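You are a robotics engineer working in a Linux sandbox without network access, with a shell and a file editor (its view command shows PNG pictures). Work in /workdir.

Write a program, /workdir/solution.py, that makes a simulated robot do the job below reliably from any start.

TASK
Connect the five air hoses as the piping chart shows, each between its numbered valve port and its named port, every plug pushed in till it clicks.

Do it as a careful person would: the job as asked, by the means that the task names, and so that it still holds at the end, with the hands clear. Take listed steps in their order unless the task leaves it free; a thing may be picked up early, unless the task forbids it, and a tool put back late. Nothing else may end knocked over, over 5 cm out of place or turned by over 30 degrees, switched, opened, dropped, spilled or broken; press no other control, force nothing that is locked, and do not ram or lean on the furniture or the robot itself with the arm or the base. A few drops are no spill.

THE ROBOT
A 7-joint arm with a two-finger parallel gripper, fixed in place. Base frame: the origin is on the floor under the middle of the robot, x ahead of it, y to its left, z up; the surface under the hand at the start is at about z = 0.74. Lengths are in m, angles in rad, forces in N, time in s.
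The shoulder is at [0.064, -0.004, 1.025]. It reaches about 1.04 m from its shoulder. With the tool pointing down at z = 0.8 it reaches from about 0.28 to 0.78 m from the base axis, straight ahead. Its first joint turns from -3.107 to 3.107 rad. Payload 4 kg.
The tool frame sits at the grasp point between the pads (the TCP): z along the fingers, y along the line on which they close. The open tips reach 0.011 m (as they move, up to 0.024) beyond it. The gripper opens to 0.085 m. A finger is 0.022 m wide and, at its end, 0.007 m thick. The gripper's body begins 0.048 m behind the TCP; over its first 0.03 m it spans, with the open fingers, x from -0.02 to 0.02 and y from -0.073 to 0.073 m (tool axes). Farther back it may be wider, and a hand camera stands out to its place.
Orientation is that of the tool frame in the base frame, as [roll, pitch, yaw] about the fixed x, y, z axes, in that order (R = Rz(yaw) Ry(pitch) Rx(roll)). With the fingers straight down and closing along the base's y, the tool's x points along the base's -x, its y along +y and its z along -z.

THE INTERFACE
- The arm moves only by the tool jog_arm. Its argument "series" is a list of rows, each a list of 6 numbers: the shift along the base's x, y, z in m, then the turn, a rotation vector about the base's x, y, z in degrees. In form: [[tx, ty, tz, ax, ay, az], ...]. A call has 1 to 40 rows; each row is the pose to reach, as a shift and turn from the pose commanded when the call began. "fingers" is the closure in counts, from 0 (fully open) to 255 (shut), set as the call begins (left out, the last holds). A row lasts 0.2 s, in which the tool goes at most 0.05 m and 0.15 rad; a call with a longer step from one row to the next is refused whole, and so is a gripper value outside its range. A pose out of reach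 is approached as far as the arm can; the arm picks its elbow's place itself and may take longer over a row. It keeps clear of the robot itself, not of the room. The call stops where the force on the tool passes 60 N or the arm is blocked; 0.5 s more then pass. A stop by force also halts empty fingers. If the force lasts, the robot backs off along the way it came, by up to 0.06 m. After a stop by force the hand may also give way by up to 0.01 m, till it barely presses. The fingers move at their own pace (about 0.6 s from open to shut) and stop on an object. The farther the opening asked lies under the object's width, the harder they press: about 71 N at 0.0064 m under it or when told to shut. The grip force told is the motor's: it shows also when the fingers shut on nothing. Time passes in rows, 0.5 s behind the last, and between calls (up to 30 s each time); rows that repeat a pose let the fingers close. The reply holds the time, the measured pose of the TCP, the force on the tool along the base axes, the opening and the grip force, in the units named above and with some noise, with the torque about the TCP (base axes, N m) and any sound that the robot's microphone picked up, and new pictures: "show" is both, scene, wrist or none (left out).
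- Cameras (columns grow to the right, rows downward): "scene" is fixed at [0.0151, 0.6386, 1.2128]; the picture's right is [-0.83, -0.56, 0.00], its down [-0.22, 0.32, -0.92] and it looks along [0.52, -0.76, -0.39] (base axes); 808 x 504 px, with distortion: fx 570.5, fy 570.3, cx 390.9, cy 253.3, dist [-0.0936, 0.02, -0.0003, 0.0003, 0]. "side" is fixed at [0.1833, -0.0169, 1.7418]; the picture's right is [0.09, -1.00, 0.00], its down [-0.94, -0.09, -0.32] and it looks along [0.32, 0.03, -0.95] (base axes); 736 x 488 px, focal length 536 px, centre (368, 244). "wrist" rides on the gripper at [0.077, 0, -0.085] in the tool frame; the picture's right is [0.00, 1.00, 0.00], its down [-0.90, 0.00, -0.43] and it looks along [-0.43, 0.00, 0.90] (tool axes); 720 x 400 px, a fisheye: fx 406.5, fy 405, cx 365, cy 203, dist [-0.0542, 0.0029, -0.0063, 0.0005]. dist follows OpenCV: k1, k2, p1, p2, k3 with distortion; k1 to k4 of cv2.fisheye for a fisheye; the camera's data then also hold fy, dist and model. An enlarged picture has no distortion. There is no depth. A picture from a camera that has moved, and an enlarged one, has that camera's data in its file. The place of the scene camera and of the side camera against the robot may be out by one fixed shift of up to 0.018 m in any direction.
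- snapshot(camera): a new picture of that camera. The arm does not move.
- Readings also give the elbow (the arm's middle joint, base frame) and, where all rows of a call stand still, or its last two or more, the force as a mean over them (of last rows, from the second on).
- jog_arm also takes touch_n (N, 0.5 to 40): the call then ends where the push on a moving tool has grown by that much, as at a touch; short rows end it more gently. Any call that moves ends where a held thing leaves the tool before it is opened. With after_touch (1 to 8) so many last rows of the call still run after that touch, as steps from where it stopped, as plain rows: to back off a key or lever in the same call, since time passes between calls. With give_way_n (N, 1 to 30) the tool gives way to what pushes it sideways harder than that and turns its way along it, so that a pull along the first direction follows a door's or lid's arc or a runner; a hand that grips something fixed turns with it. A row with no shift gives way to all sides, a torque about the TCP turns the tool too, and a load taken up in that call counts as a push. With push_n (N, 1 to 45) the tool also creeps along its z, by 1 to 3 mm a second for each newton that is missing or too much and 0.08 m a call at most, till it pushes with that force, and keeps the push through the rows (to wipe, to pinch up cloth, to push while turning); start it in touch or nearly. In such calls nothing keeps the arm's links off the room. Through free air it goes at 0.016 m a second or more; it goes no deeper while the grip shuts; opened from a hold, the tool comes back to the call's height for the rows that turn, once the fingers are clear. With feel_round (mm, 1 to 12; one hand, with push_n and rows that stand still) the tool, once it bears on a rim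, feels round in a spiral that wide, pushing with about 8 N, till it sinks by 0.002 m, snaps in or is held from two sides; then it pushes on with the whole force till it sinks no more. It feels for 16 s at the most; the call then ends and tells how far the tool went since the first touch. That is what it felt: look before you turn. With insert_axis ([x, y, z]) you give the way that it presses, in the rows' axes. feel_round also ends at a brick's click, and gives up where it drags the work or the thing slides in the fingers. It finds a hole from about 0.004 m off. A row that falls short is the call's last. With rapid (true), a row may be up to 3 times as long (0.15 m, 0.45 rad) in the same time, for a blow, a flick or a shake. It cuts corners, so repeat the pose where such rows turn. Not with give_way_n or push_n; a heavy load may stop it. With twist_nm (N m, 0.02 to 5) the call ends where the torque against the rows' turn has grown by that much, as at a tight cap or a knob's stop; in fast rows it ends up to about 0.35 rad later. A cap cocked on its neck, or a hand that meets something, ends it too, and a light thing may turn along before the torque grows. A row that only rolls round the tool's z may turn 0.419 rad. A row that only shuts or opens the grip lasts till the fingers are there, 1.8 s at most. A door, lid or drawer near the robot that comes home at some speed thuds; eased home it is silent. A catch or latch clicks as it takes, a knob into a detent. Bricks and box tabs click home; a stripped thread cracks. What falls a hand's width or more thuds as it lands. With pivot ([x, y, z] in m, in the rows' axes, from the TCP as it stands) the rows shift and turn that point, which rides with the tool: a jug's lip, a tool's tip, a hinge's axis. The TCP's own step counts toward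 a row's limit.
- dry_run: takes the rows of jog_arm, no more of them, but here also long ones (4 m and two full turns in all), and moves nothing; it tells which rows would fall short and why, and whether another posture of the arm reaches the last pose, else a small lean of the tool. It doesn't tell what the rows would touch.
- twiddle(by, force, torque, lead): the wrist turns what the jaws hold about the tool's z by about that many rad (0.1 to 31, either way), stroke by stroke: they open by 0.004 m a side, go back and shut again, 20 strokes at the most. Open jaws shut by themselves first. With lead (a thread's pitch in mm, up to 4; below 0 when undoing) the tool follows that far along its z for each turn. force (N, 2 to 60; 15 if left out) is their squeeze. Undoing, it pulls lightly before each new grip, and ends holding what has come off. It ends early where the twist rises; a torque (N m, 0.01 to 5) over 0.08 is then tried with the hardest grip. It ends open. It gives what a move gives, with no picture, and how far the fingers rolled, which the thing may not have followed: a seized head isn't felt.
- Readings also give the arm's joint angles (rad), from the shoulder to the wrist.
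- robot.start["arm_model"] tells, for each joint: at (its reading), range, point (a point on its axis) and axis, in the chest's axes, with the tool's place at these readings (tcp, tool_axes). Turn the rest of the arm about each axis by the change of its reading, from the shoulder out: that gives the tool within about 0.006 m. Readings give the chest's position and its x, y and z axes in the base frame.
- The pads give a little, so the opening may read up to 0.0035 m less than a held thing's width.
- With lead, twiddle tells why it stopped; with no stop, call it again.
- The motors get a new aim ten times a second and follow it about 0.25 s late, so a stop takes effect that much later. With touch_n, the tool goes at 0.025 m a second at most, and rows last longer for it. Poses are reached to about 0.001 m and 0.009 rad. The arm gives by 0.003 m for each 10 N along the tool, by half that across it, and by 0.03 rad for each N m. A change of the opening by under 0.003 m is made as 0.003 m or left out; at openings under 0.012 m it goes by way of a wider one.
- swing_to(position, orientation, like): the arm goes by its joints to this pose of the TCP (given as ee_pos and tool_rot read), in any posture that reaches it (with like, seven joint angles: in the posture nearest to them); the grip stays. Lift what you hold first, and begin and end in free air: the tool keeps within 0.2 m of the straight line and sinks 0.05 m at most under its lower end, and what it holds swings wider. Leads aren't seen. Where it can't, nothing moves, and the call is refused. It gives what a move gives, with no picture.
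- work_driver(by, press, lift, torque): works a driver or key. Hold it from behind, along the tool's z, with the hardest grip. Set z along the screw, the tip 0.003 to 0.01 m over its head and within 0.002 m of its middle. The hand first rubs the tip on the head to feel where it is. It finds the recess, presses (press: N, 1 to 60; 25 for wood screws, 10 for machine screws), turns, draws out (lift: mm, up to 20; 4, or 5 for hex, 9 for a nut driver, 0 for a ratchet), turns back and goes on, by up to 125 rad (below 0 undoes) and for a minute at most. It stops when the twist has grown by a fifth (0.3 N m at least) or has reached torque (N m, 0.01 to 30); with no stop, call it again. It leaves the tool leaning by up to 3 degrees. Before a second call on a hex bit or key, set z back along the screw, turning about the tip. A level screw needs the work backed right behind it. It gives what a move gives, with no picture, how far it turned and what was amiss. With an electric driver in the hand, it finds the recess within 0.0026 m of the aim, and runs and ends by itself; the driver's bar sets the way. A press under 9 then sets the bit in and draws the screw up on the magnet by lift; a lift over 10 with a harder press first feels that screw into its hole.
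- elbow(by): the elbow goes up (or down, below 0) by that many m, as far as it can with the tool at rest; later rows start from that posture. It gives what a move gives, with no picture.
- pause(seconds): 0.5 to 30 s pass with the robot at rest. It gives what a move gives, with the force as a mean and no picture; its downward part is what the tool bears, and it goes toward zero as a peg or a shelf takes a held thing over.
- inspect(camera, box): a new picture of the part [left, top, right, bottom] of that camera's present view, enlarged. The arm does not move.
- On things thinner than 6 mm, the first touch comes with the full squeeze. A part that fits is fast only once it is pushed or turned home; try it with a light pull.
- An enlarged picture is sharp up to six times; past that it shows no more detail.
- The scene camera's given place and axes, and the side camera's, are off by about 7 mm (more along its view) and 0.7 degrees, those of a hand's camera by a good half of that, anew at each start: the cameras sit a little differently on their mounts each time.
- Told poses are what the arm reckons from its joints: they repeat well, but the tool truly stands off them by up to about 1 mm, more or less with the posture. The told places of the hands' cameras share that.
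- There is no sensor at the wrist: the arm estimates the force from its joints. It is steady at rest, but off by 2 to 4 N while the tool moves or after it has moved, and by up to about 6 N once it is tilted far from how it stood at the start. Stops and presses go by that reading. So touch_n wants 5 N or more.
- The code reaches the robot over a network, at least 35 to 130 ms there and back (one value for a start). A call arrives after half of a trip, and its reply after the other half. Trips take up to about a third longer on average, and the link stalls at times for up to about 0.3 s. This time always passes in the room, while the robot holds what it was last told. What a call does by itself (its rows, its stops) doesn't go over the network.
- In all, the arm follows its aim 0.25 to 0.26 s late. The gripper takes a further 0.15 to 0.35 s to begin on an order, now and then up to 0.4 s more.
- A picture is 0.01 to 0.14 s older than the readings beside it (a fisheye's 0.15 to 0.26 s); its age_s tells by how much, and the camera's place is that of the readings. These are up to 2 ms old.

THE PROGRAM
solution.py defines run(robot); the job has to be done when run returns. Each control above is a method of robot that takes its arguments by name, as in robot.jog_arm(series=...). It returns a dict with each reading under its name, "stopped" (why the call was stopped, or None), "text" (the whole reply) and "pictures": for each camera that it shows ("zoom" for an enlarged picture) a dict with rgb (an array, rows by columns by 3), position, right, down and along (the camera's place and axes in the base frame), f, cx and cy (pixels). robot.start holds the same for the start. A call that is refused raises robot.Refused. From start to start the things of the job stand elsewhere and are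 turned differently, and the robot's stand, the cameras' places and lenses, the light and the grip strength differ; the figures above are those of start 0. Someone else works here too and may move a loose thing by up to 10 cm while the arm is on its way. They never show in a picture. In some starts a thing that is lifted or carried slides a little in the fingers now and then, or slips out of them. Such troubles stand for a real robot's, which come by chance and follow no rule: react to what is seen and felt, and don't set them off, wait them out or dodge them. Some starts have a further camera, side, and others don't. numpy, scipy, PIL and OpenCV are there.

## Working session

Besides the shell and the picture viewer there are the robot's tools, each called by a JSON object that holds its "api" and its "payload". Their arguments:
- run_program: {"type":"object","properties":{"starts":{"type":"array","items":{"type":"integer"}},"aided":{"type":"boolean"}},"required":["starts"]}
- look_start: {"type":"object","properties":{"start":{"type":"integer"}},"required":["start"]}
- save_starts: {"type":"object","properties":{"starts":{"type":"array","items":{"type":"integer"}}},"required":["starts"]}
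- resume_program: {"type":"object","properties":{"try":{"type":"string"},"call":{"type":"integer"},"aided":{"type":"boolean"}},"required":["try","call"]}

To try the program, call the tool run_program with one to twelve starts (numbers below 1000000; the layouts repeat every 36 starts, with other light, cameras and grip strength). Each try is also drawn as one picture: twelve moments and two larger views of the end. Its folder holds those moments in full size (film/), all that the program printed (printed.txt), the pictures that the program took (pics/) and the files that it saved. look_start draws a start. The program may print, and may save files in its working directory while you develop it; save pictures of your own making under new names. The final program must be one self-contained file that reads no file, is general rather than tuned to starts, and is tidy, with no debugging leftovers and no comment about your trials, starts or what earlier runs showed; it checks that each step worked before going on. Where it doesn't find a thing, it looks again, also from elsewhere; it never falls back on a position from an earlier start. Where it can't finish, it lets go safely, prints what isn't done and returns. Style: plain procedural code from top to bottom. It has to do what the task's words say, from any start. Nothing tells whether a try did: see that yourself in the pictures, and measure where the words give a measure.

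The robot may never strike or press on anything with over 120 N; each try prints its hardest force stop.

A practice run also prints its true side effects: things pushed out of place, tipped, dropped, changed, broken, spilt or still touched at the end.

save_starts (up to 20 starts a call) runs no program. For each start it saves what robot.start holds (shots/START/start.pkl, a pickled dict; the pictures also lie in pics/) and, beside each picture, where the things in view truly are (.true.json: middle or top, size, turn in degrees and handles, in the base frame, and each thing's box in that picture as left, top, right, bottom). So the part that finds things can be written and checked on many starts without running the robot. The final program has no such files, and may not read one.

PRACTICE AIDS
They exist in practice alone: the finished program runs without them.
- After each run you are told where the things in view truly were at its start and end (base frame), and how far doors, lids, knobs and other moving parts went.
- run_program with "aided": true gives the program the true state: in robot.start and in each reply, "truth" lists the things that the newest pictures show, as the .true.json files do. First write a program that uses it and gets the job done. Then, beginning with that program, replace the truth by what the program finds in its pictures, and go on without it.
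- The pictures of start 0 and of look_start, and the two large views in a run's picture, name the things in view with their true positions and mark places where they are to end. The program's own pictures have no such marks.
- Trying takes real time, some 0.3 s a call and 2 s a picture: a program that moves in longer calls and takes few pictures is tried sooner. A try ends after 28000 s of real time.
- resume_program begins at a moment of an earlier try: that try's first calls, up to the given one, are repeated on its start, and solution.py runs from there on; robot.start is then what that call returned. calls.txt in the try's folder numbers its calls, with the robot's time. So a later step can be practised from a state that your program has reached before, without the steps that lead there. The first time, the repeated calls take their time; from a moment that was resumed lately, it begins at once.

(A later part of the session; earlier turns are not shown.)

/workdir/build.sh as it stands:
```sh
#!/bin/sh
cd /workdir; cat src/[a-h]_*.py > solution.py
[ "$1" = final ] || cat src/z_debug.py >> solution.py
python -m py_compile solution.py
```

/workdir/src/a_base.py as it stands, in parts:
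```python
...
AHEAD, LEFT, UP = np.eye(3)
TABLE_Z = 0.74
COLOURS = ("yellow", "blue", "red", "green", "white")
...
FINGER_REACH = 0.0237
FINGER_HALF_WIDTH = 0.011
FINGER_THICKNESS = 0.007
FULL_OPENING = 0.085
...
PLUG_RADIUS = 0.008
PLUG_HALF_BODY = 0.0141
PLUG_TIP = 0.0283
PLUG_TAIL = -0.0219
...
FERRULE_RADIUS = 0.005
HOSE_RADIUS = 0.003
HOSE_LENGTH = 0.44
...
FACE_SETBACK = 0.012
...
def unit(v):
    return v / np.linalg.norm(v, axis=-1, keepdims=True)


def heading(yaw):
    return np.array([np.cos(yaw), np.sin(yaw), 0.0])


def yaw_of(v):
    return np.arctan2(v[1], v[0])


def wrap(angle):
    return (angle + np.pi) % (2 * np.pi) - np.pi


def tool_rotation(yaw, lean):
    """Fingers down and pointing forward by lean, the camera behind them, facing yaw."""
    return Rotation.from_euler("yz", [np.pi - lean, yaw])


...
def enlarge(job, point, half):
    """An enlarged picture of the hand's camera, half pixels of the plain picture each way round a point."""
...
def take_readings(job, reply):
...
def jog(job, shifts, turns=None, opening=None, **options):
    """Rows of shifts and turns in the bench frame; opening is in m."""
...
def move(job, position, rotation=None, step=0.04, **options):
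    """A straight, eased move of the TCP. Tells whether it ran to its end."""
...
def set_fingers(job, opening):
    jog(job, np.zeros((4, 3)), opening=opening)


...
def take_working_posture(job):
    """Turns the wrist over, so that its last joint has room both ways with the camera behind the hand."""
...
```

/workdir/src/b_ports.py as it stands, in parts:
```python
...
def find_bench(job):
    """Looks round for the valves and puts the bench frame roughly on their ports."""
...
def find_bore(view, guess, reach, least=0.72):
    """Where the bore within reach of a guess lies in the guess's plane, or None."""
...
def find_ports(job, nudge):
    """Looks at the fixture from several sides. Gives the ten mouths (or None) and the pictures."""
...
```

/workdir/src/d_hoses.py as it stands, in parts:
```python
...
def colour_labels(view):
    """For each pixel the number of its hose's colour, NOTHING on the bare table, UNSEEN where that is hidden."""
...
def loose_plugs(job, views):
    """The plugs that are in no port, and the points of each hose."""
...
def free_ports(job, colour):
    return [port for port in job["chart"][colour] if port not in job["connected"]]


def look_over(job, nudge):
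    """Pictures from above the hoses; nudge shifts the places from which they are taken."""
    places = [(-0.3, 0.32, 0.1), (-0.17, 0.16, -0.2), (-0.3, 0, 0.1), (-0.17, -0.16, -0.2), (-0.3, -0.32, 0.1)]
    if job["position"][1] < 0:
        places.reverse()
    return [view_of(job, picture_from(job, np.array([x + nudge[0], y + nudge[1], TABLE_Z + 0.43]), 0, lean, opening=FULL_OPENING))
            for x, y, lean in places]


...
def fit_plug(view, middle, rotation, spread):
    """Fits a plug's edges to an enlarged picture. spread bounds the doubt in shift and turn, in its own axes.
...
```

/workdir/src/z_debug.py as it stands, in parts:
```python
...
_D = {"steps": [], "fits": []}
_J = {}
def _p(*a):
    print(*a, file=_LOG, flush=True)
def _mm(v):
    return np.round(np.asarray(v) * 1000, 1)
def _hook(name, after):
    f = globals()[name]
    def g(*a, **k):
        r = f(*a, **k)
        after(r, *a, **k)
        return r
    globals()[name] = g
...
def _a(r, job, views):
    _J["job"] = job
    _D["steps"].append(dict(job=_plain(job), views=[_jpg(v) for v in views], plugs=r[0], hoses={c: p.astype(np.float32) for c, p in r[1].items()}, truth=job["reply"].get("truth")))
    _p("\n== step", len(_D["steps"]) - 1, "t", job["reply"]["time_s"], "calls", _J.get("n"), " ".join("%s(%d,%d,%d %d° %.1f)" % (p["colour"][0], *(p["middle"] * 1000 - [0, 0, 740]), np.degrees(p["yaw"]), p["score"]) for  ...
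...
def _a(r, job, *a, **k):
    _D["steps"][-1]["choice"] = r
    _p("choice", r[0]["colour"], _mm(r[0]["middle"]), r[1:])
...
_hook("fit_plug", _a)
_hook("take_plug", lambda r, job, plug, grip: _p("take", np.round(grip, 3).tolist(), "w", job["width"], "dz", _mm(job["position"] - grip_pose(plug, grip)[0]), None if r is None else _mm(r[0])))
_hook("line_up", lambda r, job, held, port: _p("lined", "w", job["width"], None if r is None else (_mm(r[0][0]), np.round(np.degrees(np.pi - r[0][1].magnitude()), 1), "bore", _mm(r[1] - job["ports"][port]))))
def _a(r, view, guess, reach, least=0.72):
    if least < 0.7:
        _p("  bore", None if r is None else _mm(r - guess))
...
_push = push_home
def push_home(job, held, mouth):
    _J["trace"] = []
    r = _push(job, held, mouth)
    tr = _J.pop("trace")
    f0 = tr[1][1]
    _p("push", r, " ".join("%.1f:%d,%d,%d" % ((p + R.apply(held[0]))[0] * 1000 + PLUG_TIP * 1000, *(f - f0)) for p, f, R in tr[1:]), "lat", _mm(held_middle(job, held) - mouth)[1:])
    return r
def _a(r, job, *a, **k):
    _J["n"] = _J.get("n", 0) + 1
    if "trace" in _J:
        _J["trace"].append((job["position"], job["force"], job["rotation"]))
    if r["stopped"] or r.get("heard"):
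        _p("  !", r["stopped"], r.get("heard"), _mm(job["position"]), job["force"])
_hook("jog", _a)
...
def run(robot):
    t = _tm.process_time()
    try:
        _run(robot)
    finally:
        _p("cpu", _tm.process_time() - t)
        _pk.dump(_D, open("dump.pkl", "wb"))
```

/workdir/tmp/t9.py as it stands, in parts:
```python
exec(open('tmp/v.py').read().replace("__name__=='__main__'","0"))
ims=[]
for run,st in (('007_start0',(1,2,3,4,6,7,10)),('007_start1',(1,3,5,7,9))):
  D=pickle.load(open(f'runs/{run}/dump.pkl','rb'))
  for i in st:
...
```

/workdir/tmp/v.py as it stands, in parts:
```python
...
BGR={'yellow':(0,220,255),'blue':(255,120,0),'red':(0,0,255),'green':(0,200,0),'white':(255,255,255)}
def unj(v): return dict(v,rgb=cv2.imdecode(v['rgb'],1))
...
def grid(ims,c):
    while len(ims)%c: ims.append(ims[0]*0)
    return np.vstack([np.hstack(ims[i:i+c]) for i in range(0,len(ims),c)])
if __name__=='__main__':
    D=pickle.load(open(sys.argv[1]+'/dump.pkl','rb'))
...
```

View /workdir/tmp/a.png

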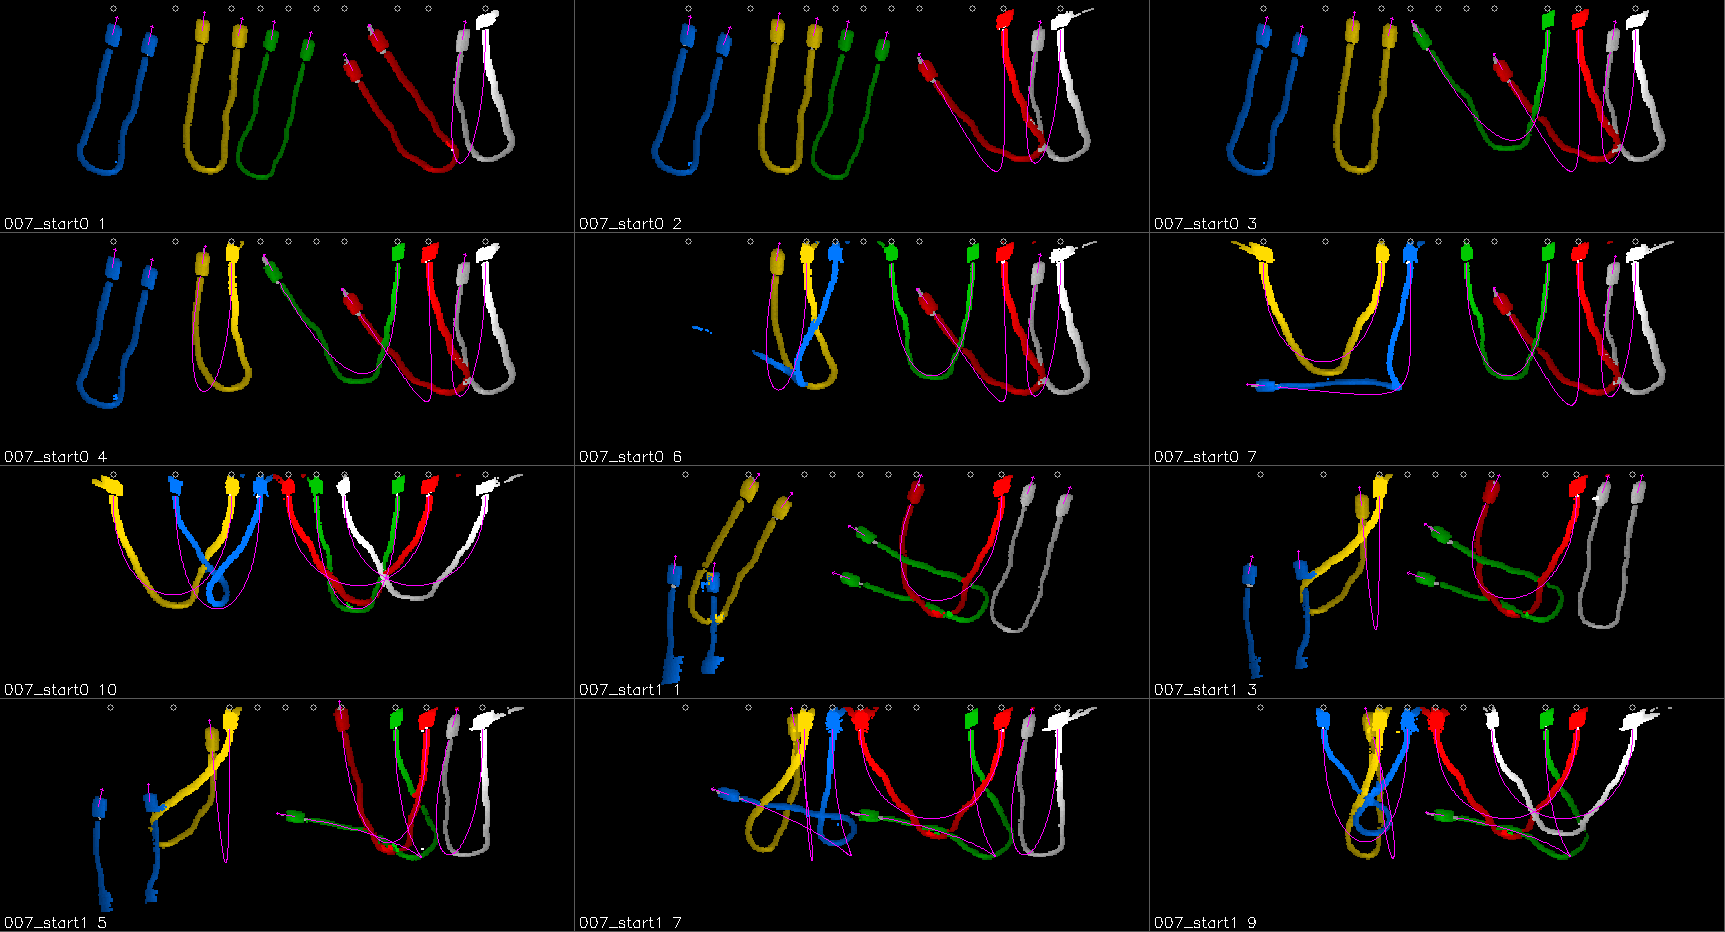

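```bash
cd /workdir && cat > src/e_plan.py <<'E'


# ---------------------------------------------------------------- room for the hand

SWEEP_RISE = 0.018
HANGING_HEIGHT = TABLE_Z + 0.026
MOST_YAW = 1.8


def hand_clearance(points, opening):
    """How far points in the tool's frame lie outside the hand, the space between its fingers included."""
    x, y, z = points[..., 0], np.abs(points[..., 1]), points[..., 2]
    outer = opening / 2 + np.interp(z, [-0.09, -0.025, -0.005, 0.005], [0.05, 0.033, 0.013, FINGER_THICKNESS])
    half_width = np.interp(z, [-0.025, -0.005], [0.02, FINGER_HALF_WIDTH])
    parts = [np.max([np.abs(x) - half_width, y - outer, z - FINGER_REACH], 0),
             np.max([-0.06 - x, x, y - 0.018, z + 0.08], 0),
             np.max([-x, x - 0.097, y - 0.02, z + 0.085], 0),
             np.maximum(np.hypot(x, y) - 0.038, z + 0.1)]
    return np.min(parts, 0).min(-1, initial=1)


def finger_clearance(points, opening):
    """The same for the path of the fingertips alone, two stray points aside."""
    gaps = np.max([np.abs(points[..., 0]) - FINGER_HALF_WIDTH, np.abs(points[..., 1]) - opening / 2 - FINGER_THICKNESS,
                   points[..., 2] - FINGER_REACH], 0)
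    return np.sort(np.concatenate([gaps, np.ones(gaps.shape[:-1] + (3,))], -1))[..., 2]


def tube_points(mouth, stations):
    """Rings round a port's axis; stations are pairs of x and radius."""
    ring = np.array([[0, np.cos(a), np.sin(a)] for a in np.arange(10) * np.pi / 5])
    return np.vstack([mouth + x * AHEAD + radius * ring for x, radius in stations])


def plugged_points(mouth):
    """A plug in its port, with the stiff start of its hose."""
    return tube_points(mouth, [(x, 0.009 if x > -0.03 else 0.005) for x in np.arange(0, -0.07, -0.007)])


def rigid_points(job):
    """Points on the fixture's front, its collars and the plugs in its ports."""
    across = np.arange(-0.4, 0.4, 0.005)
    wall = [(FACE_SETBACK - 0.003, y, TABLE_Z + z) for y in across for z in np.arange(0, 0.116, 0.006)]
    wall += [(0.026, y, TABLE_Z + z) for y in across for z in np.arange(0.116, 0.153, 0.006)]
    collars = [tube_points(mouth, [(0, 0.009), (0.005, 0.012)]) for mouth in job["ports"].values()]
    return np.vstack([wall] + collars + [plugged_points(job["ports"][port]) for port in job["connected"]])


def hose_points(hoses, plug):
    """The points of these hoses but for the plug itself and the stretch just behind it."""
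    kept = []
    for colour, points in hoses.items():
        along, across, above = Rotation.from_euler("z", -plug["yaw"]).apply(points - plug["middle"]).T
        own = (np.abs(across) < 0.014) & (along < 0.035) & (along > -0.05) & (above < 0.02)
        speck = (np.abs(across) < 0.006) & (along < 0.032) & (along > -0.026) & (above < 0.008)
        kept.append(points[~(own if colour == plug["colour"] else speck)])
    return np.vstack(kept)


def grip_on(middle, yaw, radius, lean, opening):
    """The grip whose fingertips reach down to the foot of a round thing."""
    rotation = tool_rotation(yaw, lean)
    floor = max(middle[2] - radius - 0.002, TABLE_Z)
    height = floor + 0.0007 + FINGER_REACH * np.cos(lean) + FINGER_HALF_WIDTH * np.sin(abs(lean))
    position = middle - (height - middle[2]) / np.cos(lean) * rotation.apply(UP)
    return {"position": position, "rotation": rotation, "lean": lean, "opening": opening}


def rate_grip(grip, rigid, soft):
    """Adds to a grip its cost, over 2 if something is in the way, and the side from which the fingers
    come in to sweep hanging hoses away."""
    to_tool = grip["rotation"].inv()
    rigid, soft = (points[np.linalg.norm((points - grip["position"])[:, :2], axis=1) < reach]
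                   for points, reach in ((rigid, 0.1), (soft, 0.06)))
    hanging = soft[:, 2] > max(HANGING_HEIGHT, grip["position"][2])
    rigid, lying, hanging = (to_tool.apply(points - grip["position"]) for points in (rigid, soft[~hanging], soft[hanging]))
    cost = np.interp(hand_clearance(rigid, grip["opening"]), [-0.02, 0.001, 0.002, 0.006], [30, 10, 0.5, 0])
    cost += np.interp(finger_clearance(lying, grip["opening"]), [-0.008, -0.002, 0.001, 0.005], [5, 2, 0.3, 0])
    sides = np.zeros((1, 3))
    if cost < 5 and finger_clearance(hanging, grip["opening"]) < 0.003:
        sides = np.r_[sides, [reach * heading(yaw) for reach in (0.012, 0.024, 0.036) for yaw in np.arange(8) * np.pi / 4]]
    shifts = to_tool.apply(sides)[:, None] - SWEEP_RISE * UP
    costs = np.interp(finger_clearance(hanging - shifts, grip["opening"]), [-0.008, -0.002, 0.001, 0.005], [5, 2, 0.5, 0])
    costs += 10 * (hand_clearance(rigid - shifts, grip["opening"]) < 0.001) + np.interp(np.linalg.norm(sides, axis=1), [0, 0.012, 0.036], [0, 0.4, 1])
    return dict(grip, cost=grip["cost"] + cost + costs.min(), side=sides[costs.argmin()])


def plug_grips(plug):
    """The ways to take a plug so that it can be pushed in, each with a cost for how it departs from the best."""
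    for lean, twist, setback, opening in itertools.product((0.3, 0.45), (0, -0.2, 0.2), (0.003, 0.007, 0.011), (0.024, 0.021)):
        grip = grip_on(plug["middle"] - setback * heading(plug["yaw"]), plug["yaw"] + twist, PLUG_RADIUS,
                       np.clip(lean + plug.get("pitch", 0), 0.05, 0.55), opening + 0.022 * abs(twist))
        yield dict(grip, cost=0.5 * abs(lean - 0.3) + 1.5 * abs(twist) + 25 * (setback - 0.003) + 40 * (0.024 - opening))


def best_plug_grip(job, plug, hoses):
    rigid, soft = rigid_points(job), hose_points(hoses, plug)
    return min((rate_grip(grip, rigid, soft) for grip in plug_grips(plug)), key=lambda grip: grip["cost"])


def follow_hose(plug, points):
    """Places along the hose behind a plug, each with its direction towards the plug and its distance from it."""
    way = -heading(plug["yaw"])
    place = plug["middle"] - PLUG_TAIL * way - 0.003 * UP
    for distance in np.arange(0.03, 0.16, 0.008):
        ahead = place + 0.008 * way
        near = points[(np.linalg.norm((points - ahead)[:, :2], axis=1) < 0.008) & (np.abs(points[:, 2] - ahead[2]) < 0.008)] - ahead
        if len(near) >= 5:
            ahead = ahead + near.mean(0) - way * (near.mean(0) @ way)
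            way = unit((0.016 * way + ahead - place) * [1, 1, 0])
            yield ahead, yaw_of(-way), distance
        place = ahead


def best_hose_grip(job, plug, hoses):
    """The best grip on the hose behind a plug, or None."""
    rigid, grips = rigid_points(job), []
    for place, yaw, distance in follow_hose(plug, hoses[plug["colour"]]):
        soft = np.vstack([points[np.linalg.norm(np.cross(points - place, heading(yaw)), axis=1) > 0.007] if colour == plug["colour"] else points
                          for colour, points in hoses.items()])
        if distance > 0.036:
            grip = grip_on(place, yaw if abs(yaw) < MOST_YAW else wrap(yaw + np.pi), HOSE_RADIUS, 0.1, 0.018)
            grips.append(rate_grip(dict(grip, cost=10 * distance), rigid, soft))
    return min(grips, key=lambda grip: grip["cost"], default=None)


# ---------------------------------------------------------------- the order of the work

def hose_course(start, start_yaw, end, end_yaw):
    """Points along the course that a hose is likely to take between the middles of its two plugs."""
    part = np.linspace(0, 1, 120)[:, None]
    start, end = start + PLUG_TAIL * heading(start_yaw), end + PLUG_TAIL * heading(end_yaw)
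    for reach in np.arange(0.02, 0.4, 0.01):
        inner = start - reach * heading(start_yaw), end - reach * heading(end_yaw)
        inner = 0.8 * inner[0] + 0.2 * inner[1], 0.2 * inner[0] + 0.8 * inner[1]
        points = (1 - part)**3 * start + 3 * part * (1 - part) * ((1 - part) * inner[0] + part * inner[1]) + part**3 * end
        run = np.r_[0, np.linalg.norm(np.diff(points, axis=0), axis=1).cumsum()]
        if run[-1] > HOSE_LENGTH - 0.03:
            break
    floor = TABLE_Z + HOSE_RADIUS
    points[:, 2] = floor + sum((z - floor) * np.interp(far, [0.02, 0.19], [1, 0]) for z, far in ((start[2], run), (end[2], run[-1] - run)))
    return points


def hindrance(plug, points, doubt):
    """How much hose at these points, known to within doubt, hinders the grip on a plug."""
    along, across, above = Rotation.from_euler("z", -plug["yaw"]).apply(points - plug["middle"]).T
    gaps = np.maximum(np.abs(along + 0.005 + 0.3 * above) - FINGER_HALF_WIDTH, np.abs(across) - 0.018)
    costs = np.where(points[:, 2] > HANGING_HEIGHT, 1.5, 3) * np.interp(gaps, [-0.003, 0.003 + doubt], [1, 0])
    return np.sort(np.r_[costs, 0, 0, 0])[-3]


def crowding(plug, mouth):
    """How much a plug in this port hinders the grip on a loose one."""
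    if np.linalg.norm(plug["middle"] - mouth) > 0.15:
        return 0
    grips = [grip_on(plug["middle"] - 0.009 * heading(plug["yaw"]), plug["yaw"], PLUG_RADIUS, lean, 0.022) for lean in (0.3, 0.45)]
    room = max(hand_clearance(grip["rotation"].inv().apply(plugged_points(mouth) - grip["position"]), 0.022) for grip in grips)
    return np.interp(room, [0, 0.004, 0.02], [5, 1.5, 0])


def next_step(job, plugs, hoses):
    """The plug and port to begin with, so that no hose gets twisted and few come to lie in the way of later grips.

    A state gives for each of these plugs its port, or None while it is loose.
    """
    def end_of(index, port):
        return (plugs[index]["middle"], plugs[index]["yaw"]) if port is None else (job["ports"][port] - PLUG_HALF_BODY * AHEAD, 0)

    @functools.cache
    def hose_cost(index, colour, places):
        plug = plugs[index]
        moved = [port for _, port in places if port]
        if not moved:
            return hindrance(plug, hose_points({colour: hoses[colour]}, plug), 0)
        earlier = [port for port in job["chart"][colour] if port in job["connected"]]
        ends = [end_of(*place) for place in places] + [end_of(None, port) for port in earlier]
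        course = hose_points({colour: hose_course(*ends[0], *ends[-1])}, plug)
        return hindrance(plug, course, 0.025) + sum(crowding(plug, job["ports"][port]) for port in moved)

    @functools.cache
    def way_cost(index, port, places):
        plug, side = plugs[index], job["ports"][port][1]
        cost = 4 * (side - plug["middle"][1])**2
        for other, other_port in places:
            if other != index:
                on_left = np.sign(np.cross(heading(plug["yaw"]) + heading(plugs[other]["yaw"]), plug["middle"] - plugs[other]["middle"])[2])
                cost += np.interp(on_left * (side - end_of(other, other_port)[0][1]), [-0.02, 0.04], [4, 0])
        return cost

    @functools.cache
    def cheapest(state):
        places = {colour: tuple((i, port) for i, port in enumerate(state) if plugs[i]["colour"] == colour) for colour in COLOURS}
        options = []
        for index, plug in enumerate(plugs):
            if state[index] is None:
                cost = sum(hose_cost(index, colour, places[colour]) for colour in COLOURS)
                cost += 0 if any(state) else 0.3 * cost + plug["failures"]
                for port in set(free_ports(job, plug["colour"])) - set(state):
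                    rest = cheapest(state[:index] + (port,) + state[index + 1:])[0]
                    options.append((cost + way_cost(index, port, places[plug["colour"]]) + rest, index, port))
        return min(options, default=(0, None, None))

    cost, index, port = cheapest((None,) * len(plugs))
    return plugs[index], port, cost


def roomy_shift(job, plug, hoses):
    """A shift along the table to where a plug has more room, by choice backwards."""
    points = np.vstack([points[points[:, 2] > TABLE_Z + 0.02] if colour == plug["colour"] else points for colour, points in hoses.items()])
    anchors = [job["ports"][port] for port in job["chart"][plug["colour"]] if port in job["connected"]]
    options = []
    for distance, turn in itertools.product((0.04, 0.06, 0.08, 0.1), np.arange(12) * np.pi / 6):
        shift = distance * heading(plug["yaw"] + turn)
        x, y, _ = middle = plug["middle"] + shift
        outside = max(x + 0.085, -0.23 - x, abs(y) - 0.42, 0, *(np.linalg.norm(middle - anchor) - 0.3 for anchor in anchors))
        cost = hindrance(dict(plug, middle=middle), points, 0.02) + 200 * outside + 0.6 * np.cos(turn) + 6 * distance
        options.append((cost + job["dice"].uniform(0, 0.4), shift))
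    return min(options, key=lambda option: option[0])[1]
E
cat > src/f_work.py <<'E'


# ---------------------------------------------------------------- handling a plug

CARRY_HEIGHT = TABLE_Z + 0.085
STANDOFF = 0.018


def holds_plug(job):
    return abs(job["width"] - 2 * PLUG_RADIUS) < 0.003


def within_yaw(yaw):
    return np.clip(yaw, -MOST_YAW, MOST_YAW)


def look_closely(job, plug):
    """Hovers over a plug and measures it anew. Gives None if it isn't there."""
    middle, yaw = plug["middle"], plug["yaw"]
    spread = np.array([0.003, 0.003, 0.002, 0.15, 0.07, 0.08])
    hover = np.array([min(middle[0], -0.06), middle[1], max(middle[2] + 0.08, TABLE_Z + 0.115)])
    move(job, hover + 0.04 * UP, tool_rotation(within_yaw(yaw), 0.2), opening=FULL_OPENING)
    fits = []
    for turn, lean in ((0, 0.2), (0.6 if yaw < 0 else -0.6, 0)):
        move(job, hover, tool_rotation(within_yaw(yaw + turn), lean))
        view = enlarge(job, middle, 70)
        for start, widening in ((yaw, 1), (yaw, 2.5), (yaw + np.pi, 1.5)):
            fits.append((*fit_plug(view, middle, Rotation.from_euler("z", start), widening * spread), view["origin"]))
            if fits[-1][2] > 0.48:
                break
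        if fits[-1][2] > 0.48:
            break
    middle, rotation, score, eye = max(fits, key=lambda fit: fit[2])
    if score < 0.35:
        return None
    rise = max(middle[2] - 0.0015, TABLE_Z + PLUG_RADIUS) - middle[2]
    axis = rotation.apply(AHEAD)
    return dict(plug, middle=middle + (middle - eye) * rise / (middle - eye)[2], yaw=yaw_of(axis), pitch=np.arcsin(axis[2]))


def grasp(job, grip):
    """Comes down to a grip and shuts the fingers, unless something is in the way."""
    position, rotation, fingers = grip["position"], grip["rotation"], grip["rotation"].apply(UP)
    above = position + grip["side"] - 0.07 * fingers
    move(job, above + 0.03 * UP, rotation, opening=grip["opening"])
    move(job, above, rotation)
    stops = [position + grip["side"] - SWEEP_RISE * fingers] + [position - SWEEP_RISE * fingers] * bool(grip["side"].any())
    if not all(move(job, stop, rotation, step=0.005, touch_n=10) for stop in stops):
        return False
    if not move(job, position, rotation, step=0.005, touch_n=8):
        if np.linalg.norm(job["position"] - position) > 0.005:
            return False
        move(job, job["position"] + 0.001 * UP)
    set_fingers(job, 0)
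    return True


def let_go(job, opening):
    """Opens the fingers and draws them out along their length, then up."""
    set_fingers(job, opening)
    move(job, job["position"] - max(CARRY_HEIGHT + 0.025 - job["position"][2], 0.02) * job["rotation"].apply(UP), step=0.02)
    move(job, job["position"] + 0.04 * UP)


def draw_out(job, plug, hoses):
    """Pulls a plug that can't be taken to a better place, by its hose."""
    grip = best_hose_grip(job, plug, hoses)
    if grip is None or grip["cost"] > 9:
        return
    yaw = yaw_of(grip["rotation"].apply(-AHEAD))
    turn = Rotation.from_euler("z", within_yaw(yaw + np.clip(plug["yaw"], -0.9, 0.9) - plug["yaw"]) - yaw)
    move(job, grip["position"] * [1, 1, 0] + (CARRY_HEIGHT + 0.07) * UP, grip["rotation"])
    if grasp(job, grip) and HOSE_RADIUS < job["width"] < 3 * HOSE_RADIUS:
        start = job["position"]
        end = plug["middle"] + roomy_shift(job, plug, hoses) + turn.apply(start - plug["middle"])
        if move(job, start + 0.012 * UP) and move(job, end + 0.012 * UP, turn * job["rotation"], step=0.005, touch_n=10):
            move(job, end + 0.005 * UP, step=0.005, touch_n=8)
    let_go(job, 0.02)


def held_middle(job, held):
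    return job["position"] + job["rotation"].apply(held["middle"])


def place_held(job, held, middle, roll=0.0, **options):
    """Moves the held plug to this place, level and facing the ports."""
    rotation = Rotation.from_euler("x", roll) * tool_rotation(0, held["lean"])
    return move(job, middle - rotation.apply(held["middle"]), rotation, **options)


def lift(job, held):
    """Draws the held plug out from under the collars and lifts it over all hoses."""
    middle = held_middle(job, held)
    back = min(-0.012 - PLUG_TIP - middle[0], 0) * AHEAD
    return (move(job, job["position"] + back + 0.005 * UP * (middle[2] < HANGING_HEIGHT), step=0.01)
            and move(job, job["position"] + (CARRY_HEIGHT - middle[2]) * UP, step=0.02))


def measure_held(job, held, view):
    """The held plug's middle in the tool's frame and the tool's lean against it, as the picture shows them, or None."""
    expected = job["rotation"] * tool_rotation(0, held["lean"]).inv()
    for spread in ([0.003, 0.001, 0.002, 0.03, 0.08, 0.02], [0.007, 0.001, 0.004, 0.1, 0.25, 0.04]):
        middle, rotation, score = fit_plug(view, held_middle(job, held), expected, np.array(spread))
        if score > 0.42:
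            axis = (job["rotation"].inv() * rotation).apply(AHEAD)
            return {"middle": job["rotation"].inv().apply(middle - job["position"]), "lean": np.arctan2(axis[2], -axis[0])}
    return None


def fit_to_push(held):
    """Whether the plug sits in the fingers so that the hand stays clear of the fixture."""
    corner = tool_rotation(0, held["lean"]).apply([-FINGER_HALF_WIDTH, 0, FINGER_REACH] - held["middle"])
    return corner[0] < PLUG_HALF_BODY + 0.003 and 0.08 < held["lean"] < 0.75


def strongest_roll(job, held, middle):
    """The roll about the plug's axis at which the wrist's weak joints share the push best."""
    strains = {}
    for roll in (0, 0.2, 0.4, -0.2, -0.4):
        if place_held(job, held, middle, roll):
            bend, spin = job["reply"]["joint angles"][5:]
            strains[roll] = max(abs(np.cos(spin)), abs(np.sin(spin) * np.sin(bend)), 0.5) + 0.05 * abs(roll)
    return min(strains, key=strains.get, default=0)


def line_up(job, held, port, roll):
    """Brings the plug before its port and measures both. Gives the plug's pose in the hand and the mouth, or None."""
    mouth = job["ports"][port]
    for _ in range(4):
        place_held(job, held, mouth - (PLUG_TIP + STANDOFF) * AHEAD, roll, step=0.015)
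        if not holds_plug(job):
            return None
        view = enlarge(job, held_middle(job, held) + 0.015 * AHEAD, 80)
        before, held = held, measure_held(job, held, view)
        if held is None or not fit_to_push(held):
            return None
        bore = find_bore(view, job["ports"][port], 0.005, least=0.6)
        mouth = mouth if bore is None else bore
        if bore is not None and abs(held["lean"] - before["lean"]) < 0.05 and np.linalg.norm(held["middle"] - before["middle"]) < 0.005:
            break
    return held, mouth


def push_home(job, held, mouth, roll):
    """Pushes the lined-up plug in till it clicks, and takes the load off. Tells whether it clicked.

    The arm gives under the push, so each step also rights the tool and yields to what presses from the side.
    """
    for gap in (0.007, 0.003):
        place_held(job, held, mouth - (PLUG_TIP + gap) * AHEAD, roll, step=0.004)
    start, upright, rest = job["position"], job["rotation"], job["force"]
    fingers = upright.apply(UP)
    step, sent, pushes = np.r_[0.002 * AHEAD, 0, 0, 0], np.zeros(6), [0] * 3
    for _ in range(30):
        before = job["position"]
        rows = np.outer([0.5, 1, 1, 1], step)
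        reply = jog(job, rows[:, :3], rows[:, 3:])
        sent += step
        load, depth = job["force"] - rest, held_middle(job, held)[0] + PLUG_TIP
        pushes.append(-load[0])
        clicked = depth > 0.01 and any(sound in str(reply.get("heard")) for sound in ("snap", "click"))
        stalled = pushes[-1] > 22 and pushes[-1] < pushes[-4] + 2
        if clicked or stalled or reply["stopped"] or np.linalg.norm(job["force"]) > 54 or (depth < 0.003 and pushes[-1] > 18):
            break
        lag = (step[0] - job["position"][0] + before[0]) * (depth > 0.004)
        aside = np.clip(0.00015 * (load - np.clip(load, -2, 2)), -0.0008, 0.0008) - lag * np.tan(held["lean"]) * fingers
        advance = 0.002 if depth < 0.006 or pushes[-1] > 42 else 0.003
        step = np.r_[advance, aside[1:], 0.7 * (upright * job["rotation"].inv()).as_rotvec()]
    if not reply["stopped"]:
        rows = np.outer([0.3, 0.6, 0.9, 1, 1], np.r_[job["position"] - start + 0.0005 * AHEAD, 0, 0, 0] - sent)
        jog(job, rows[:, :3], rows[:, 3:])
    return clicked


def insert(job, held, port):
    """Carries the held plug to its port and pushes it in, with a stronger posture after a push in vain."""
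    before_port = job["ports"][port] - (PLUG_TIP + STANDOFF + 0.005) * AHEAD
    if not (lift(job, held) and place_held(job, held, np.r_[before_port[:2], CARRY_HEIGHT], step=0.025)):
        return False
    roll = 0.0
    for attempt in range(3):
        if attempt == 2:
            take_readings(job, job["robot"].elbow(by=0.05))
        if attempt > 0:
            roll = strongest_roll(job, held, before_port)
        lined_up = line_up(job, held, port, roll)
        if lined_up is None:
            return False
        held, mouth = lined_up
        if push_home(job, held, mouth, roll):
            return True
        place_held(job, held, mouth - (PLUG_TIP + STANDOFF) * AHEAD, roll, step=0.004)
    return False


def set_down(job, held, plug, hoses):
    """Lays the held plug on the table where it has room."""
    middle = held_middle(job, held)
    place = np.r_[middle[:2], TABLE_Z + PLUG_RADIUS + 0.002]
    place += roomy_shift(job, dict(plug, middle=place, yaw=0), hoses)
    place_held(job, held, np.r_[middle[0] - 0.01, middle[1], CARRY_HEIGHT], step=0.02)
    place_held(job, held, np.r_[place[:2], CARRY_HEIGHT], step=0.02)
    place_held(job, held, place, step=0.005, touch_n=8)


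def connect(job, plug, hoses, port):
    """Takes a plug to its port, or else draws it to where it can be taken. Tells whether it is in."""
    if plug["failures"] % 3 == 2 or abs(plug["yaw"]) > MOST_YAW or best_plug_grip(job, plug, hoses)["cost"] > 4:
        draw_out(job, plug, hoses)
        return False
    plug = look_closely(job, plug)
    if plug is None:
        return False
    grip = best_plug_grip(job, plug, hoses)
    if grip["cost"] > 2.6 or abs(plug["yaw"]) > MOST_YAW:
        draw_out(job, plug, hoses)
        return False
    inserted = False
    if grasp(job, grip) and holds_plug(job):
        held = {"middle": job["rotation"].inv().apply(plug["middle"] - job["position"]) * [1, 0, 1], "lean": grip["lean"] - plug["pitch"]}
        inserted = insert(job, held, port)
        if not inserted and holds_plug(job):
            set_down(job, held, plug, hoses)
    let_go(job, 0.028)
    return inserted


def run(robot):
    job = {"robot": robot, "origin": np.zeros(3), "turn": Rotation.identity(), "mount": np.zeros(6), "connected": [],
           "dice": np.random.default_rng(0)}
    take_readings(job, robot.start)
    take_working_posture(job)
    find_bench(job)
    mouths, pictures = find_ports(job, 0)
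    job["ports"] = dict(zip("BACK PUSH 1 2 3 4 5 CLOSE OPEN SEAT".split(), mouths))
    job["chart"] = {"yellow": ("1", "BACK"), "blue": ("2", "PUSH"), "red": ("3", "OPEN"), "green": ("4", "CLOSE"), "white": ("5", "SEAT")}
    failed = []
    for _ in range(22):
        if len(job["connected"]) == 10:
            break
        for nudge in ((0, 0), (-0.1, 0.03), (0.03, -0.06)):
            plugs, hoses = loose_plugs(job, look_over(job, nudge))
            if plugs:
                break
        else:
            break
        for plug in plugs:
            plug["failures"] = sum(np.linalg.norm(plug["middle"] - place) < 0.012 for place in failed)
        plug, port, cost = next_step(job, plugs, hoses)
        if connect(job, plug, hoses, port):
            job["connected"].append(port)
        else:
            failed.append(plug["middle"])
    print("connected:", len(job["connected"]), "failed", len(failed))
E
python - <<'E'
s=open('/workdir/src/z_debug.py').read()
a=s.index('_hook("take_plug"'); b=s.index('def _a(r, view, guess')
s=s[:a]+'''_hook("grasp", lambda r, job, grip: _p("grasp", r, "cost %.2f lean %.2f open %.3f" % (grip["cost"], grip["lean"], grip["opening"]), "side", _mm(grip["side"]), "w", job["width"], "dz", _mm(job["position"] - grip["position"])))
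_hook("line_up", lambda r, job, held, port, roll: _p("lined", "w", job["width"], None if r is None else (_mm(r[0]["middle"]), round(float(np.degrees(r[0]["lean"])), 1), "bore", _mm(r[1] - job["ports"][port])), "q", job["reply"]["joint angles"]))
_hook("best_plug_grip", lambda r, *a: _p("  gripcost %.2f" % r["cost"]))
_hook("best_hose_grip", lambda r, *a: _p("DRAW", None if r is None else ("%.2f" % r["cost"], _mm(r["position"]))))
_hook("roomy_shift", lambda r, *a: _p("  shift", _mm(r)))
_hook("strongest_roll", lambda r, *a: _p("ROLL", r))
'''+s[b:]
s=s.replace('def push_home(job, held, mouth):','def push_home(job, held, mouth, roll):').replace('_push(job, held, mouth)','_push(job, held, mouth, roll)').replace('R.apply(held[0])','R.apply(held["middle"])')
s=s.replace('''    _p("push", r,''','''    q = job["reply"]["joint angles"]
    _p("push", r, "max %.0f" % max((f0 - f)[0] for p, f, R in tr[1:]), "cap %.0f" % (8.3 / 0.335 / np.cos(held["lean"]) / max(abs(np.cos(q[6])), abs(np.sin(q[6]) * np.sin(q[5])))),''')
s=s.replace('''    if r["stopped"] or r.get("heard"):
        _p("  !", r["stopped"],''','''    if r["stopped"] or r.get("heard") not in (None, "snap"):
        _p("  !", str(r["stopped"])[:60],''')
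s=s.replace('''        _pk.dump(_D''','''        _D["last"] = _J["job"]["reply"].get("truth") if "job" in _J else None
        _pk.dump(_D''')
open('/workdir/src/z_debug.py','w').write(s)
E
./build.sh; cat > tmp/t10.py <<'E'
exec(open('tmp/v.py').read().replace("__name__=='__main__'","0"))
import time
np.set_printoptions(precision=3,suppress=True)
for run,st in (('007_start0',(0,5,8)),('007_start1',(0,3,7,9,10))):
  D=pickle.load(open(f'runs/{run}/dump.pkl','rb'))
  for i in st:
    S=D['steps'][i];job=S['job'];job['dice']=np.random.default_rng(0)
    for p in S['plugs']: p['failures']=0
    t=time.time();p,port,c=next_step(job,S['plugs'],S['hoses']);t1=time.time()
    print(run,i,p['colour'],p['middle'],port,'%.2f'%c,'%.1fs'%(t1-t),[(q['colour'][0],round(float(g['cost']),1),int(np.linalg.norm(g['side'])*1000)) for q in S['plugs'] for g in [best_plug_grip(job,q,S['hoses'])]],'%.1fs'%(time.time()-t1))
    if i>=9:
        q=S['plugs'][0];print([(np.round(a*1000),round(b,2)) for a,b,c in follow_hose(q,S['hoses']['yellow'])]);g=best_hose_grip(job,q,S['hoses']);print(g,roomy_shift(job,q,S['hoses']))
E
python tmp/t10.py
```

```text
007_start0 0 white [-0.05  -0.28   0.751] 5 11.15 1.0s [('y', 0.0, 0), ('y', 0.0, 0), ('b', 0.6, 12), ('b', 0.2, 0), ('r', 0.0, 0), ('r', 0.7, 12), ('g', 0.0, 0), ('g', 0.0, 0), ('w', 0.0, 0), ('w', 0.0, 0)] 0.8s
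007_start0 5 blue [-0.058  0.222  0.748] 2 7.51 0.1s [('y', 0.4, 0), ('b', 0.0, 0), ('b', 0.0, 0), ('r', 0.7, 0), ('w', 0.8, 0)] 0.3s
007_start0 8 white [-0.052 -0.28   0.751] 5 1.68 0.0s [('b', 1.0, 36), ('w', 0.6, 0)] 0.1s
007_start1 0 green [-0.102  0.     0.748] CLOSE 5.15 0.9s [('y', 0.0, 0), ('y', 0.1, 0), ('b', 0.0, 0), ('b', 1.1, 12), ('r', 0.0, 0), ('r', 0.0, 0), ('g', 0.0, 0), ('g', 0.0, 0), ('w', 0.0, 0), ('w', 0.0, 0)] 0.5s
007_start1 3 green [-0.096 -0.004  0.748] CLOSE 8.56 0.3s [('y', 3.7, 24), ('b', 0.0, 0), ('b', 3.6, 12), ('r', 0.1, 0), ('g', 0.3, 0), ('g', 0.0, 0), ('w', 0.0, 0), ('w', 34.5, 0)] 0.5s
007_start1 7 white [-0.032 -0.264  0.749] 5 4.10 0.0s [('y', 43.1, 0), ('b', 0.6, 12), ('g', 0.2, 0), ('w', 24.6, 0)] 0.3s
007_start1 9 green [-0.174 -0.01   0.748] 4 2.96 0.0s [('y', 43.6, 0), ('g', 0.3, 0)] 0.2s
[(array([-58., 103., 746.]), np.float64(0.15)), (array([-65., 102., 746.]), np.float64(0.16)), (array([-73., 100., 746.]), np.float64(0.16)), (array([-81.,  99., 746.]), np.float64(0.16)), (array([-89.,  97., 747.]), np.float64(0.18)), (array([-97.,  96., 746.]), np.float64(0.16)), (array([-105.,   94.,  745.]), np.float64(0.19)), (array([-113.,   92.,  744.]), np.float64(0.22)), (array([-120.,   90.,  745.]), np.float64(0.24)), (array([-128.,   89.,  745.]), np.float64(0.19)), (array([-137.,   91.,  744.]), np.float64(0.04)), (array([-145.,   93.,  744.]), np.float64(-0.04)), (array([-153.,   93.,  744.]), np.float64(-0.05)), (array([-161.,   94.,  743.]), np.float64(-0.07)), (array([-169.,   93.,  744.]), np.float64(0.0)), (array([-177.,   91.,  744.]), np.float64(0.07)), (array([-185.,   91.,  744.]), np.float64(0.08))]
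{'position': array([-0.107,  0.094,  0.766]), 'rotation': Rotation.from_matrix(array([[-0.978, -0.186,  0.098],
                            [-0.185,  0.983,  0.019],
                            [-0.1  ,  0.   , -0.995]])), 'lean': 0.1, 'opening': 0.018, 'cost': np.float64(5.463740141548478), 'side': array([-0.025, -0.025,  0.   ])} [-0.071 -0.071  0.   ]
007_start1 10 green [-0.174 -0.01   0.749] 4 1.63 0.0s [('y', 43.5, 0), ('g', 0.1, 0)] 0.1s
[(array([-53.,  96., 746.]), np.float64(0.26)), (array([-61.,  94., 747.]), np.float64(0.28)), (array([-68.,  93., 747.]), np.float64(0.24)), (array([-76.,  91., 747.]), np.float64(0.2)), (array([-84.,  90., 746.]), np.float64(0.18)), (array([-92.,  89., 745.]), np.float64(0.17)), (array([-100.,   87.,  745.]), np.float64(0.19)), (array([-108.,   85.,  745.]), np.float64(0.24)), (array([-116.,   83.,  745.]), np.float64(0.22)), (array([-124.,   84.,  744.]), np.float64(0.11)), (array([-132.,   87.,  745.]), np.float64(-0.05)), (array([-140.,   90.,  745.]), np.float64(-0.15)), (array([-148.,   92.,  745.]), np.float64(-0.2)), (array([-156.,   94.,  745.]), np.float64(-0.2)), (array([-164.,   93.,  743.]), np.float64(-0.09)), (array([-172.,   93.,  744.]), np.float64(-0.06)), (array([-180.,   94.,  745.]), np.float64(-0.08))]
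{'position': array([-0.142,  0.09 ,  0.765]), 'rotation': Rotation.from_matrix(array([[-0.984,  0.149,  0.099],
                            [ 0.148,  0.989, -0.015],
                            [-0.1  ,  0.   , -0.995]])), 'lean': 0.1, 'opening': 0.018, 'cost': np.float64(4.883846645242072), 'side': array([-0.008, -0.008,  0.   ])} [-0.071 -0.071  0.   ]
```

```bash
cd /workdir && cat > tmp/t11.py <<'E'
exec(open('tmp/v.py').read().replace("__name__=='__main__'","0"))
np.set_printoptions(precision=0,suppress=True)
D=pickle.load(open(f'runs/007_start0/dump.pkl','rb'))
for i in (0,8):
  S=D['steps'][i]
  for p in S['plugs']:
    P=S['hoses'][p['colour']];n=P[np.linalg.norm((P-p['middle'])[:,:2],axis=1)<0.025]
    print(p['colour'],p['middle']*1000,np.bincount(np.round((n[:,2]-0.742)/0.003).astype(int)))
S=D['steps'][0]
V=[unj(v) for v in S['views']]
pal=np.array([BGR[c] for c in COLOURS]+[(60,60,60),(120,0,120)],np.uint8)
cv2.imwrite('tmp/a.png',cv2.resize(grid([v['rgb'][:,:,::-1] for v in V[:3]]+[pal[colour_labels(v)] for v in V[:3]],3),None,fx=.7,fy=.7,interpolation=cv2.INTER_AREA))
E
python tmp/t11.py
```

```text
yellow [-36. 138. 750.] [159 170 177 168 148 123  97  63  27   1]
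yellow [-44.  78. 748.] [151 163 181 167 149 119  91  54  19]
blue [-42. 280. 748.] [128 144 158 149 134 108  84  62  39  10]
blue [-58. 222. 748.] [121 148 157 146 134 101  84  58  22   3]
red [-100. -104.  748.] [132 152 155 146 128 108  80  49  20]
red [ -52. -144.  748.] [140 152 157 147 132 114  89  60  29   5]
green [-50.  26. 748.] [108 128 139 132 111  87  53  19]
green [-66. -30. 748.] [108 127 136 122 111  80  48  15]
white [ -50. -280.  751.] [ 90 118 143 140 125  99  68  31   2]
white [ -64. -338.  750.] [ 87 115 133 131 120  92  62  31   4]
blue [-232.  276.  751.] [114 130 134 132 128 117 106  98  78  61  45  28  20  10   3   2]
white [ -52. -280.  751.] [ 96 123 137 139 126 103  72  39   5]
```

View /workdir/tmp/a.png

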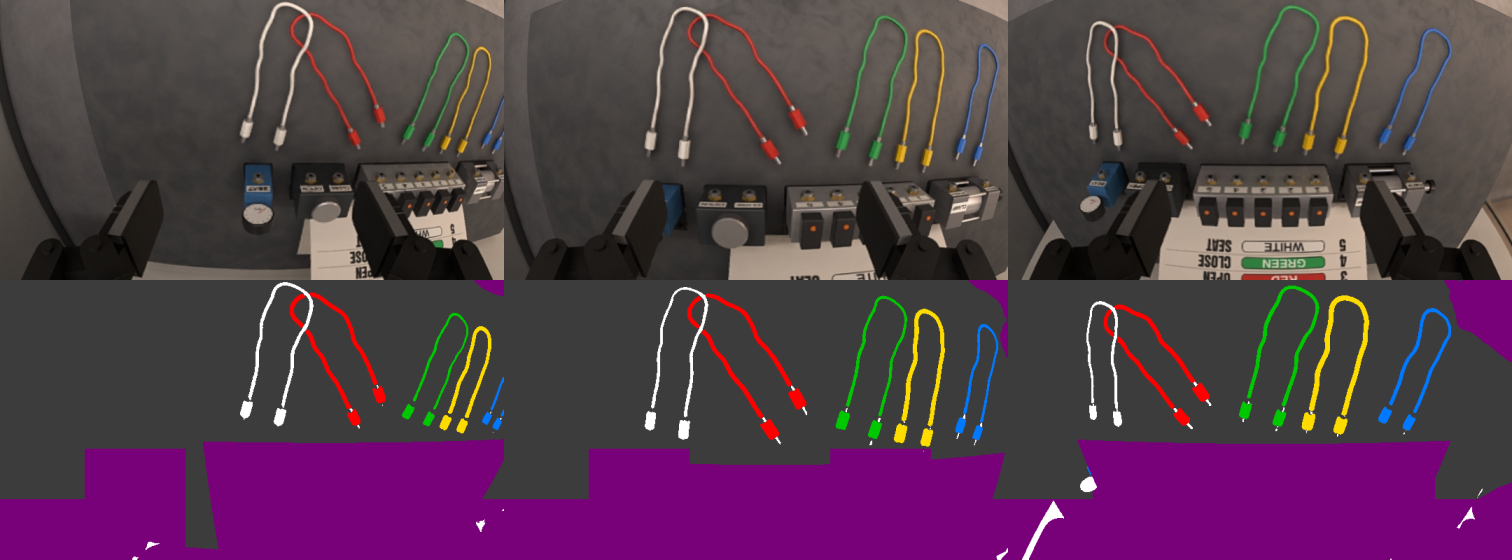

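```bash
cd /workdir && python - <<'E'
s=open('src/d_hoses.py').read()
s=s.replace("[(-0.3, 0.32, 0.1), (-0.17, 0.16, -0.2), (-0.3, 0, 0.1), (-0.17, -0.16, -0.2), (-0.3, -0.32, 0.1)]","[(-0.32, 0.32, 0.12), (-0.12, 0.17, -0.28), (-0.32, 0, 0.12), (-0.12, -0.17, -0.28), (-0.32, -0.32, 0.12)]")
open('src/d_hoses.py','w').write(s)
s=open('src/e_plan.py').read()
s=s.replace('''    """A plug in its port, with the stiff start of its hose."""
    return tube_points(mouth, [(x, 0.009 if x > -0.03 else 0.005) for x in np.arange(0, -0.07, -0.007)])''','''    """A plug in its port."""
    return tube_points(mouth, [(x, 0.0087 if x > -0.03 else FERRULE_RADIUS) for x in np.arange(0, -0.045, -0.007)])''')
s=s.replace("(along > -0.05) & (above < 0.02)","(along > -0.05) & (above < 0.026)")
s=s.replace('''    hanging = soft[:, 2] > max(HANGING_HEIGHT, grip["position"][2])
''','''    hanging = (soft[:, 2] > max(HANGING_HEIGHT, grip["position"][2])) & (soft[:, 0] < -0.06)
''')
open('src/e_plan.py','w').write(s)
E
./build.sh; python tmp/t10.py | cut -c1-250 | grep start
```

```text
007_start0 0 red [-0.052 -0.144  0.748] OPEN 4.10 1.1s [('y', 0.0, 0), ('y', 0.0, 0), ('b', 0.0, 0), ('b', 0.0, 0), ('r', 0.0, 0), ('r', 0.0, 0), ('g', 0.0, 0), ('g', 0.0, 0), ('w', 0.0, 0), ('w', 0.0, 0)] 0.7s
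007_start0 5 blue [-0.058  0.222  0.748] 2 4.35 0.1s [('y', 0.1, 0), ('b', 0.0, 0), ('b', 0.0, 0), ('r', 0.7, 0), ('w', 0.0, 0)] 0.4s
007_start0 8 white [-0.052 -0.28   0.751] 5 1.68 0.0s [('b', 0.7, 24), ('w', 0.0, 0)] 0.1s
007_start1 0 green [-0.102  0.     0.748] CLOSE 5.15 1.0s [('y', 0.0, 0), ('y', 0.1, 0), ('b', 0.0, 0), ('b', 0.9, 12), ('r', 0.0, 0), ('r', 0.0, 0), ('g', 0.0, 0), ('g', 0.0, 0), ('w', 0.0, 0), ('w', 0.0, 0)] 0.6s
007_start1 3 green [-0.096 -0.004  0.748] CLOSE 8.20 0.3s [('y', 1.1, 12), ('b', 0.0, 0), ('b', 3.6, 12), ('r', 0.1, 0), ('g', 0.0, 0), ('g', 0.0, 0), ('w', 0.0, 0), ('w', 17.4, 0)] 0.6s
007_start1 7 blue [-0.14   0.214  0.749] PUSH 1.76 0.0s [('y', 20.8, 0), ('b', 0.0, 0), ('g', 0.0, 0), ('w', 12.3, 0)] 0.3s
007_start1 9 green [-0.174 -0.01   0.748] 4 1.63 0.0s [('y', 24.3, 0), ('g', 0.0, 0)] 0.1s
007_start1 10 green [-0.174 -0.01   0.749] 4 1.63 0.0s [('y', 33.8, 0), ('g', 0.0, 0)] 0.1s
```

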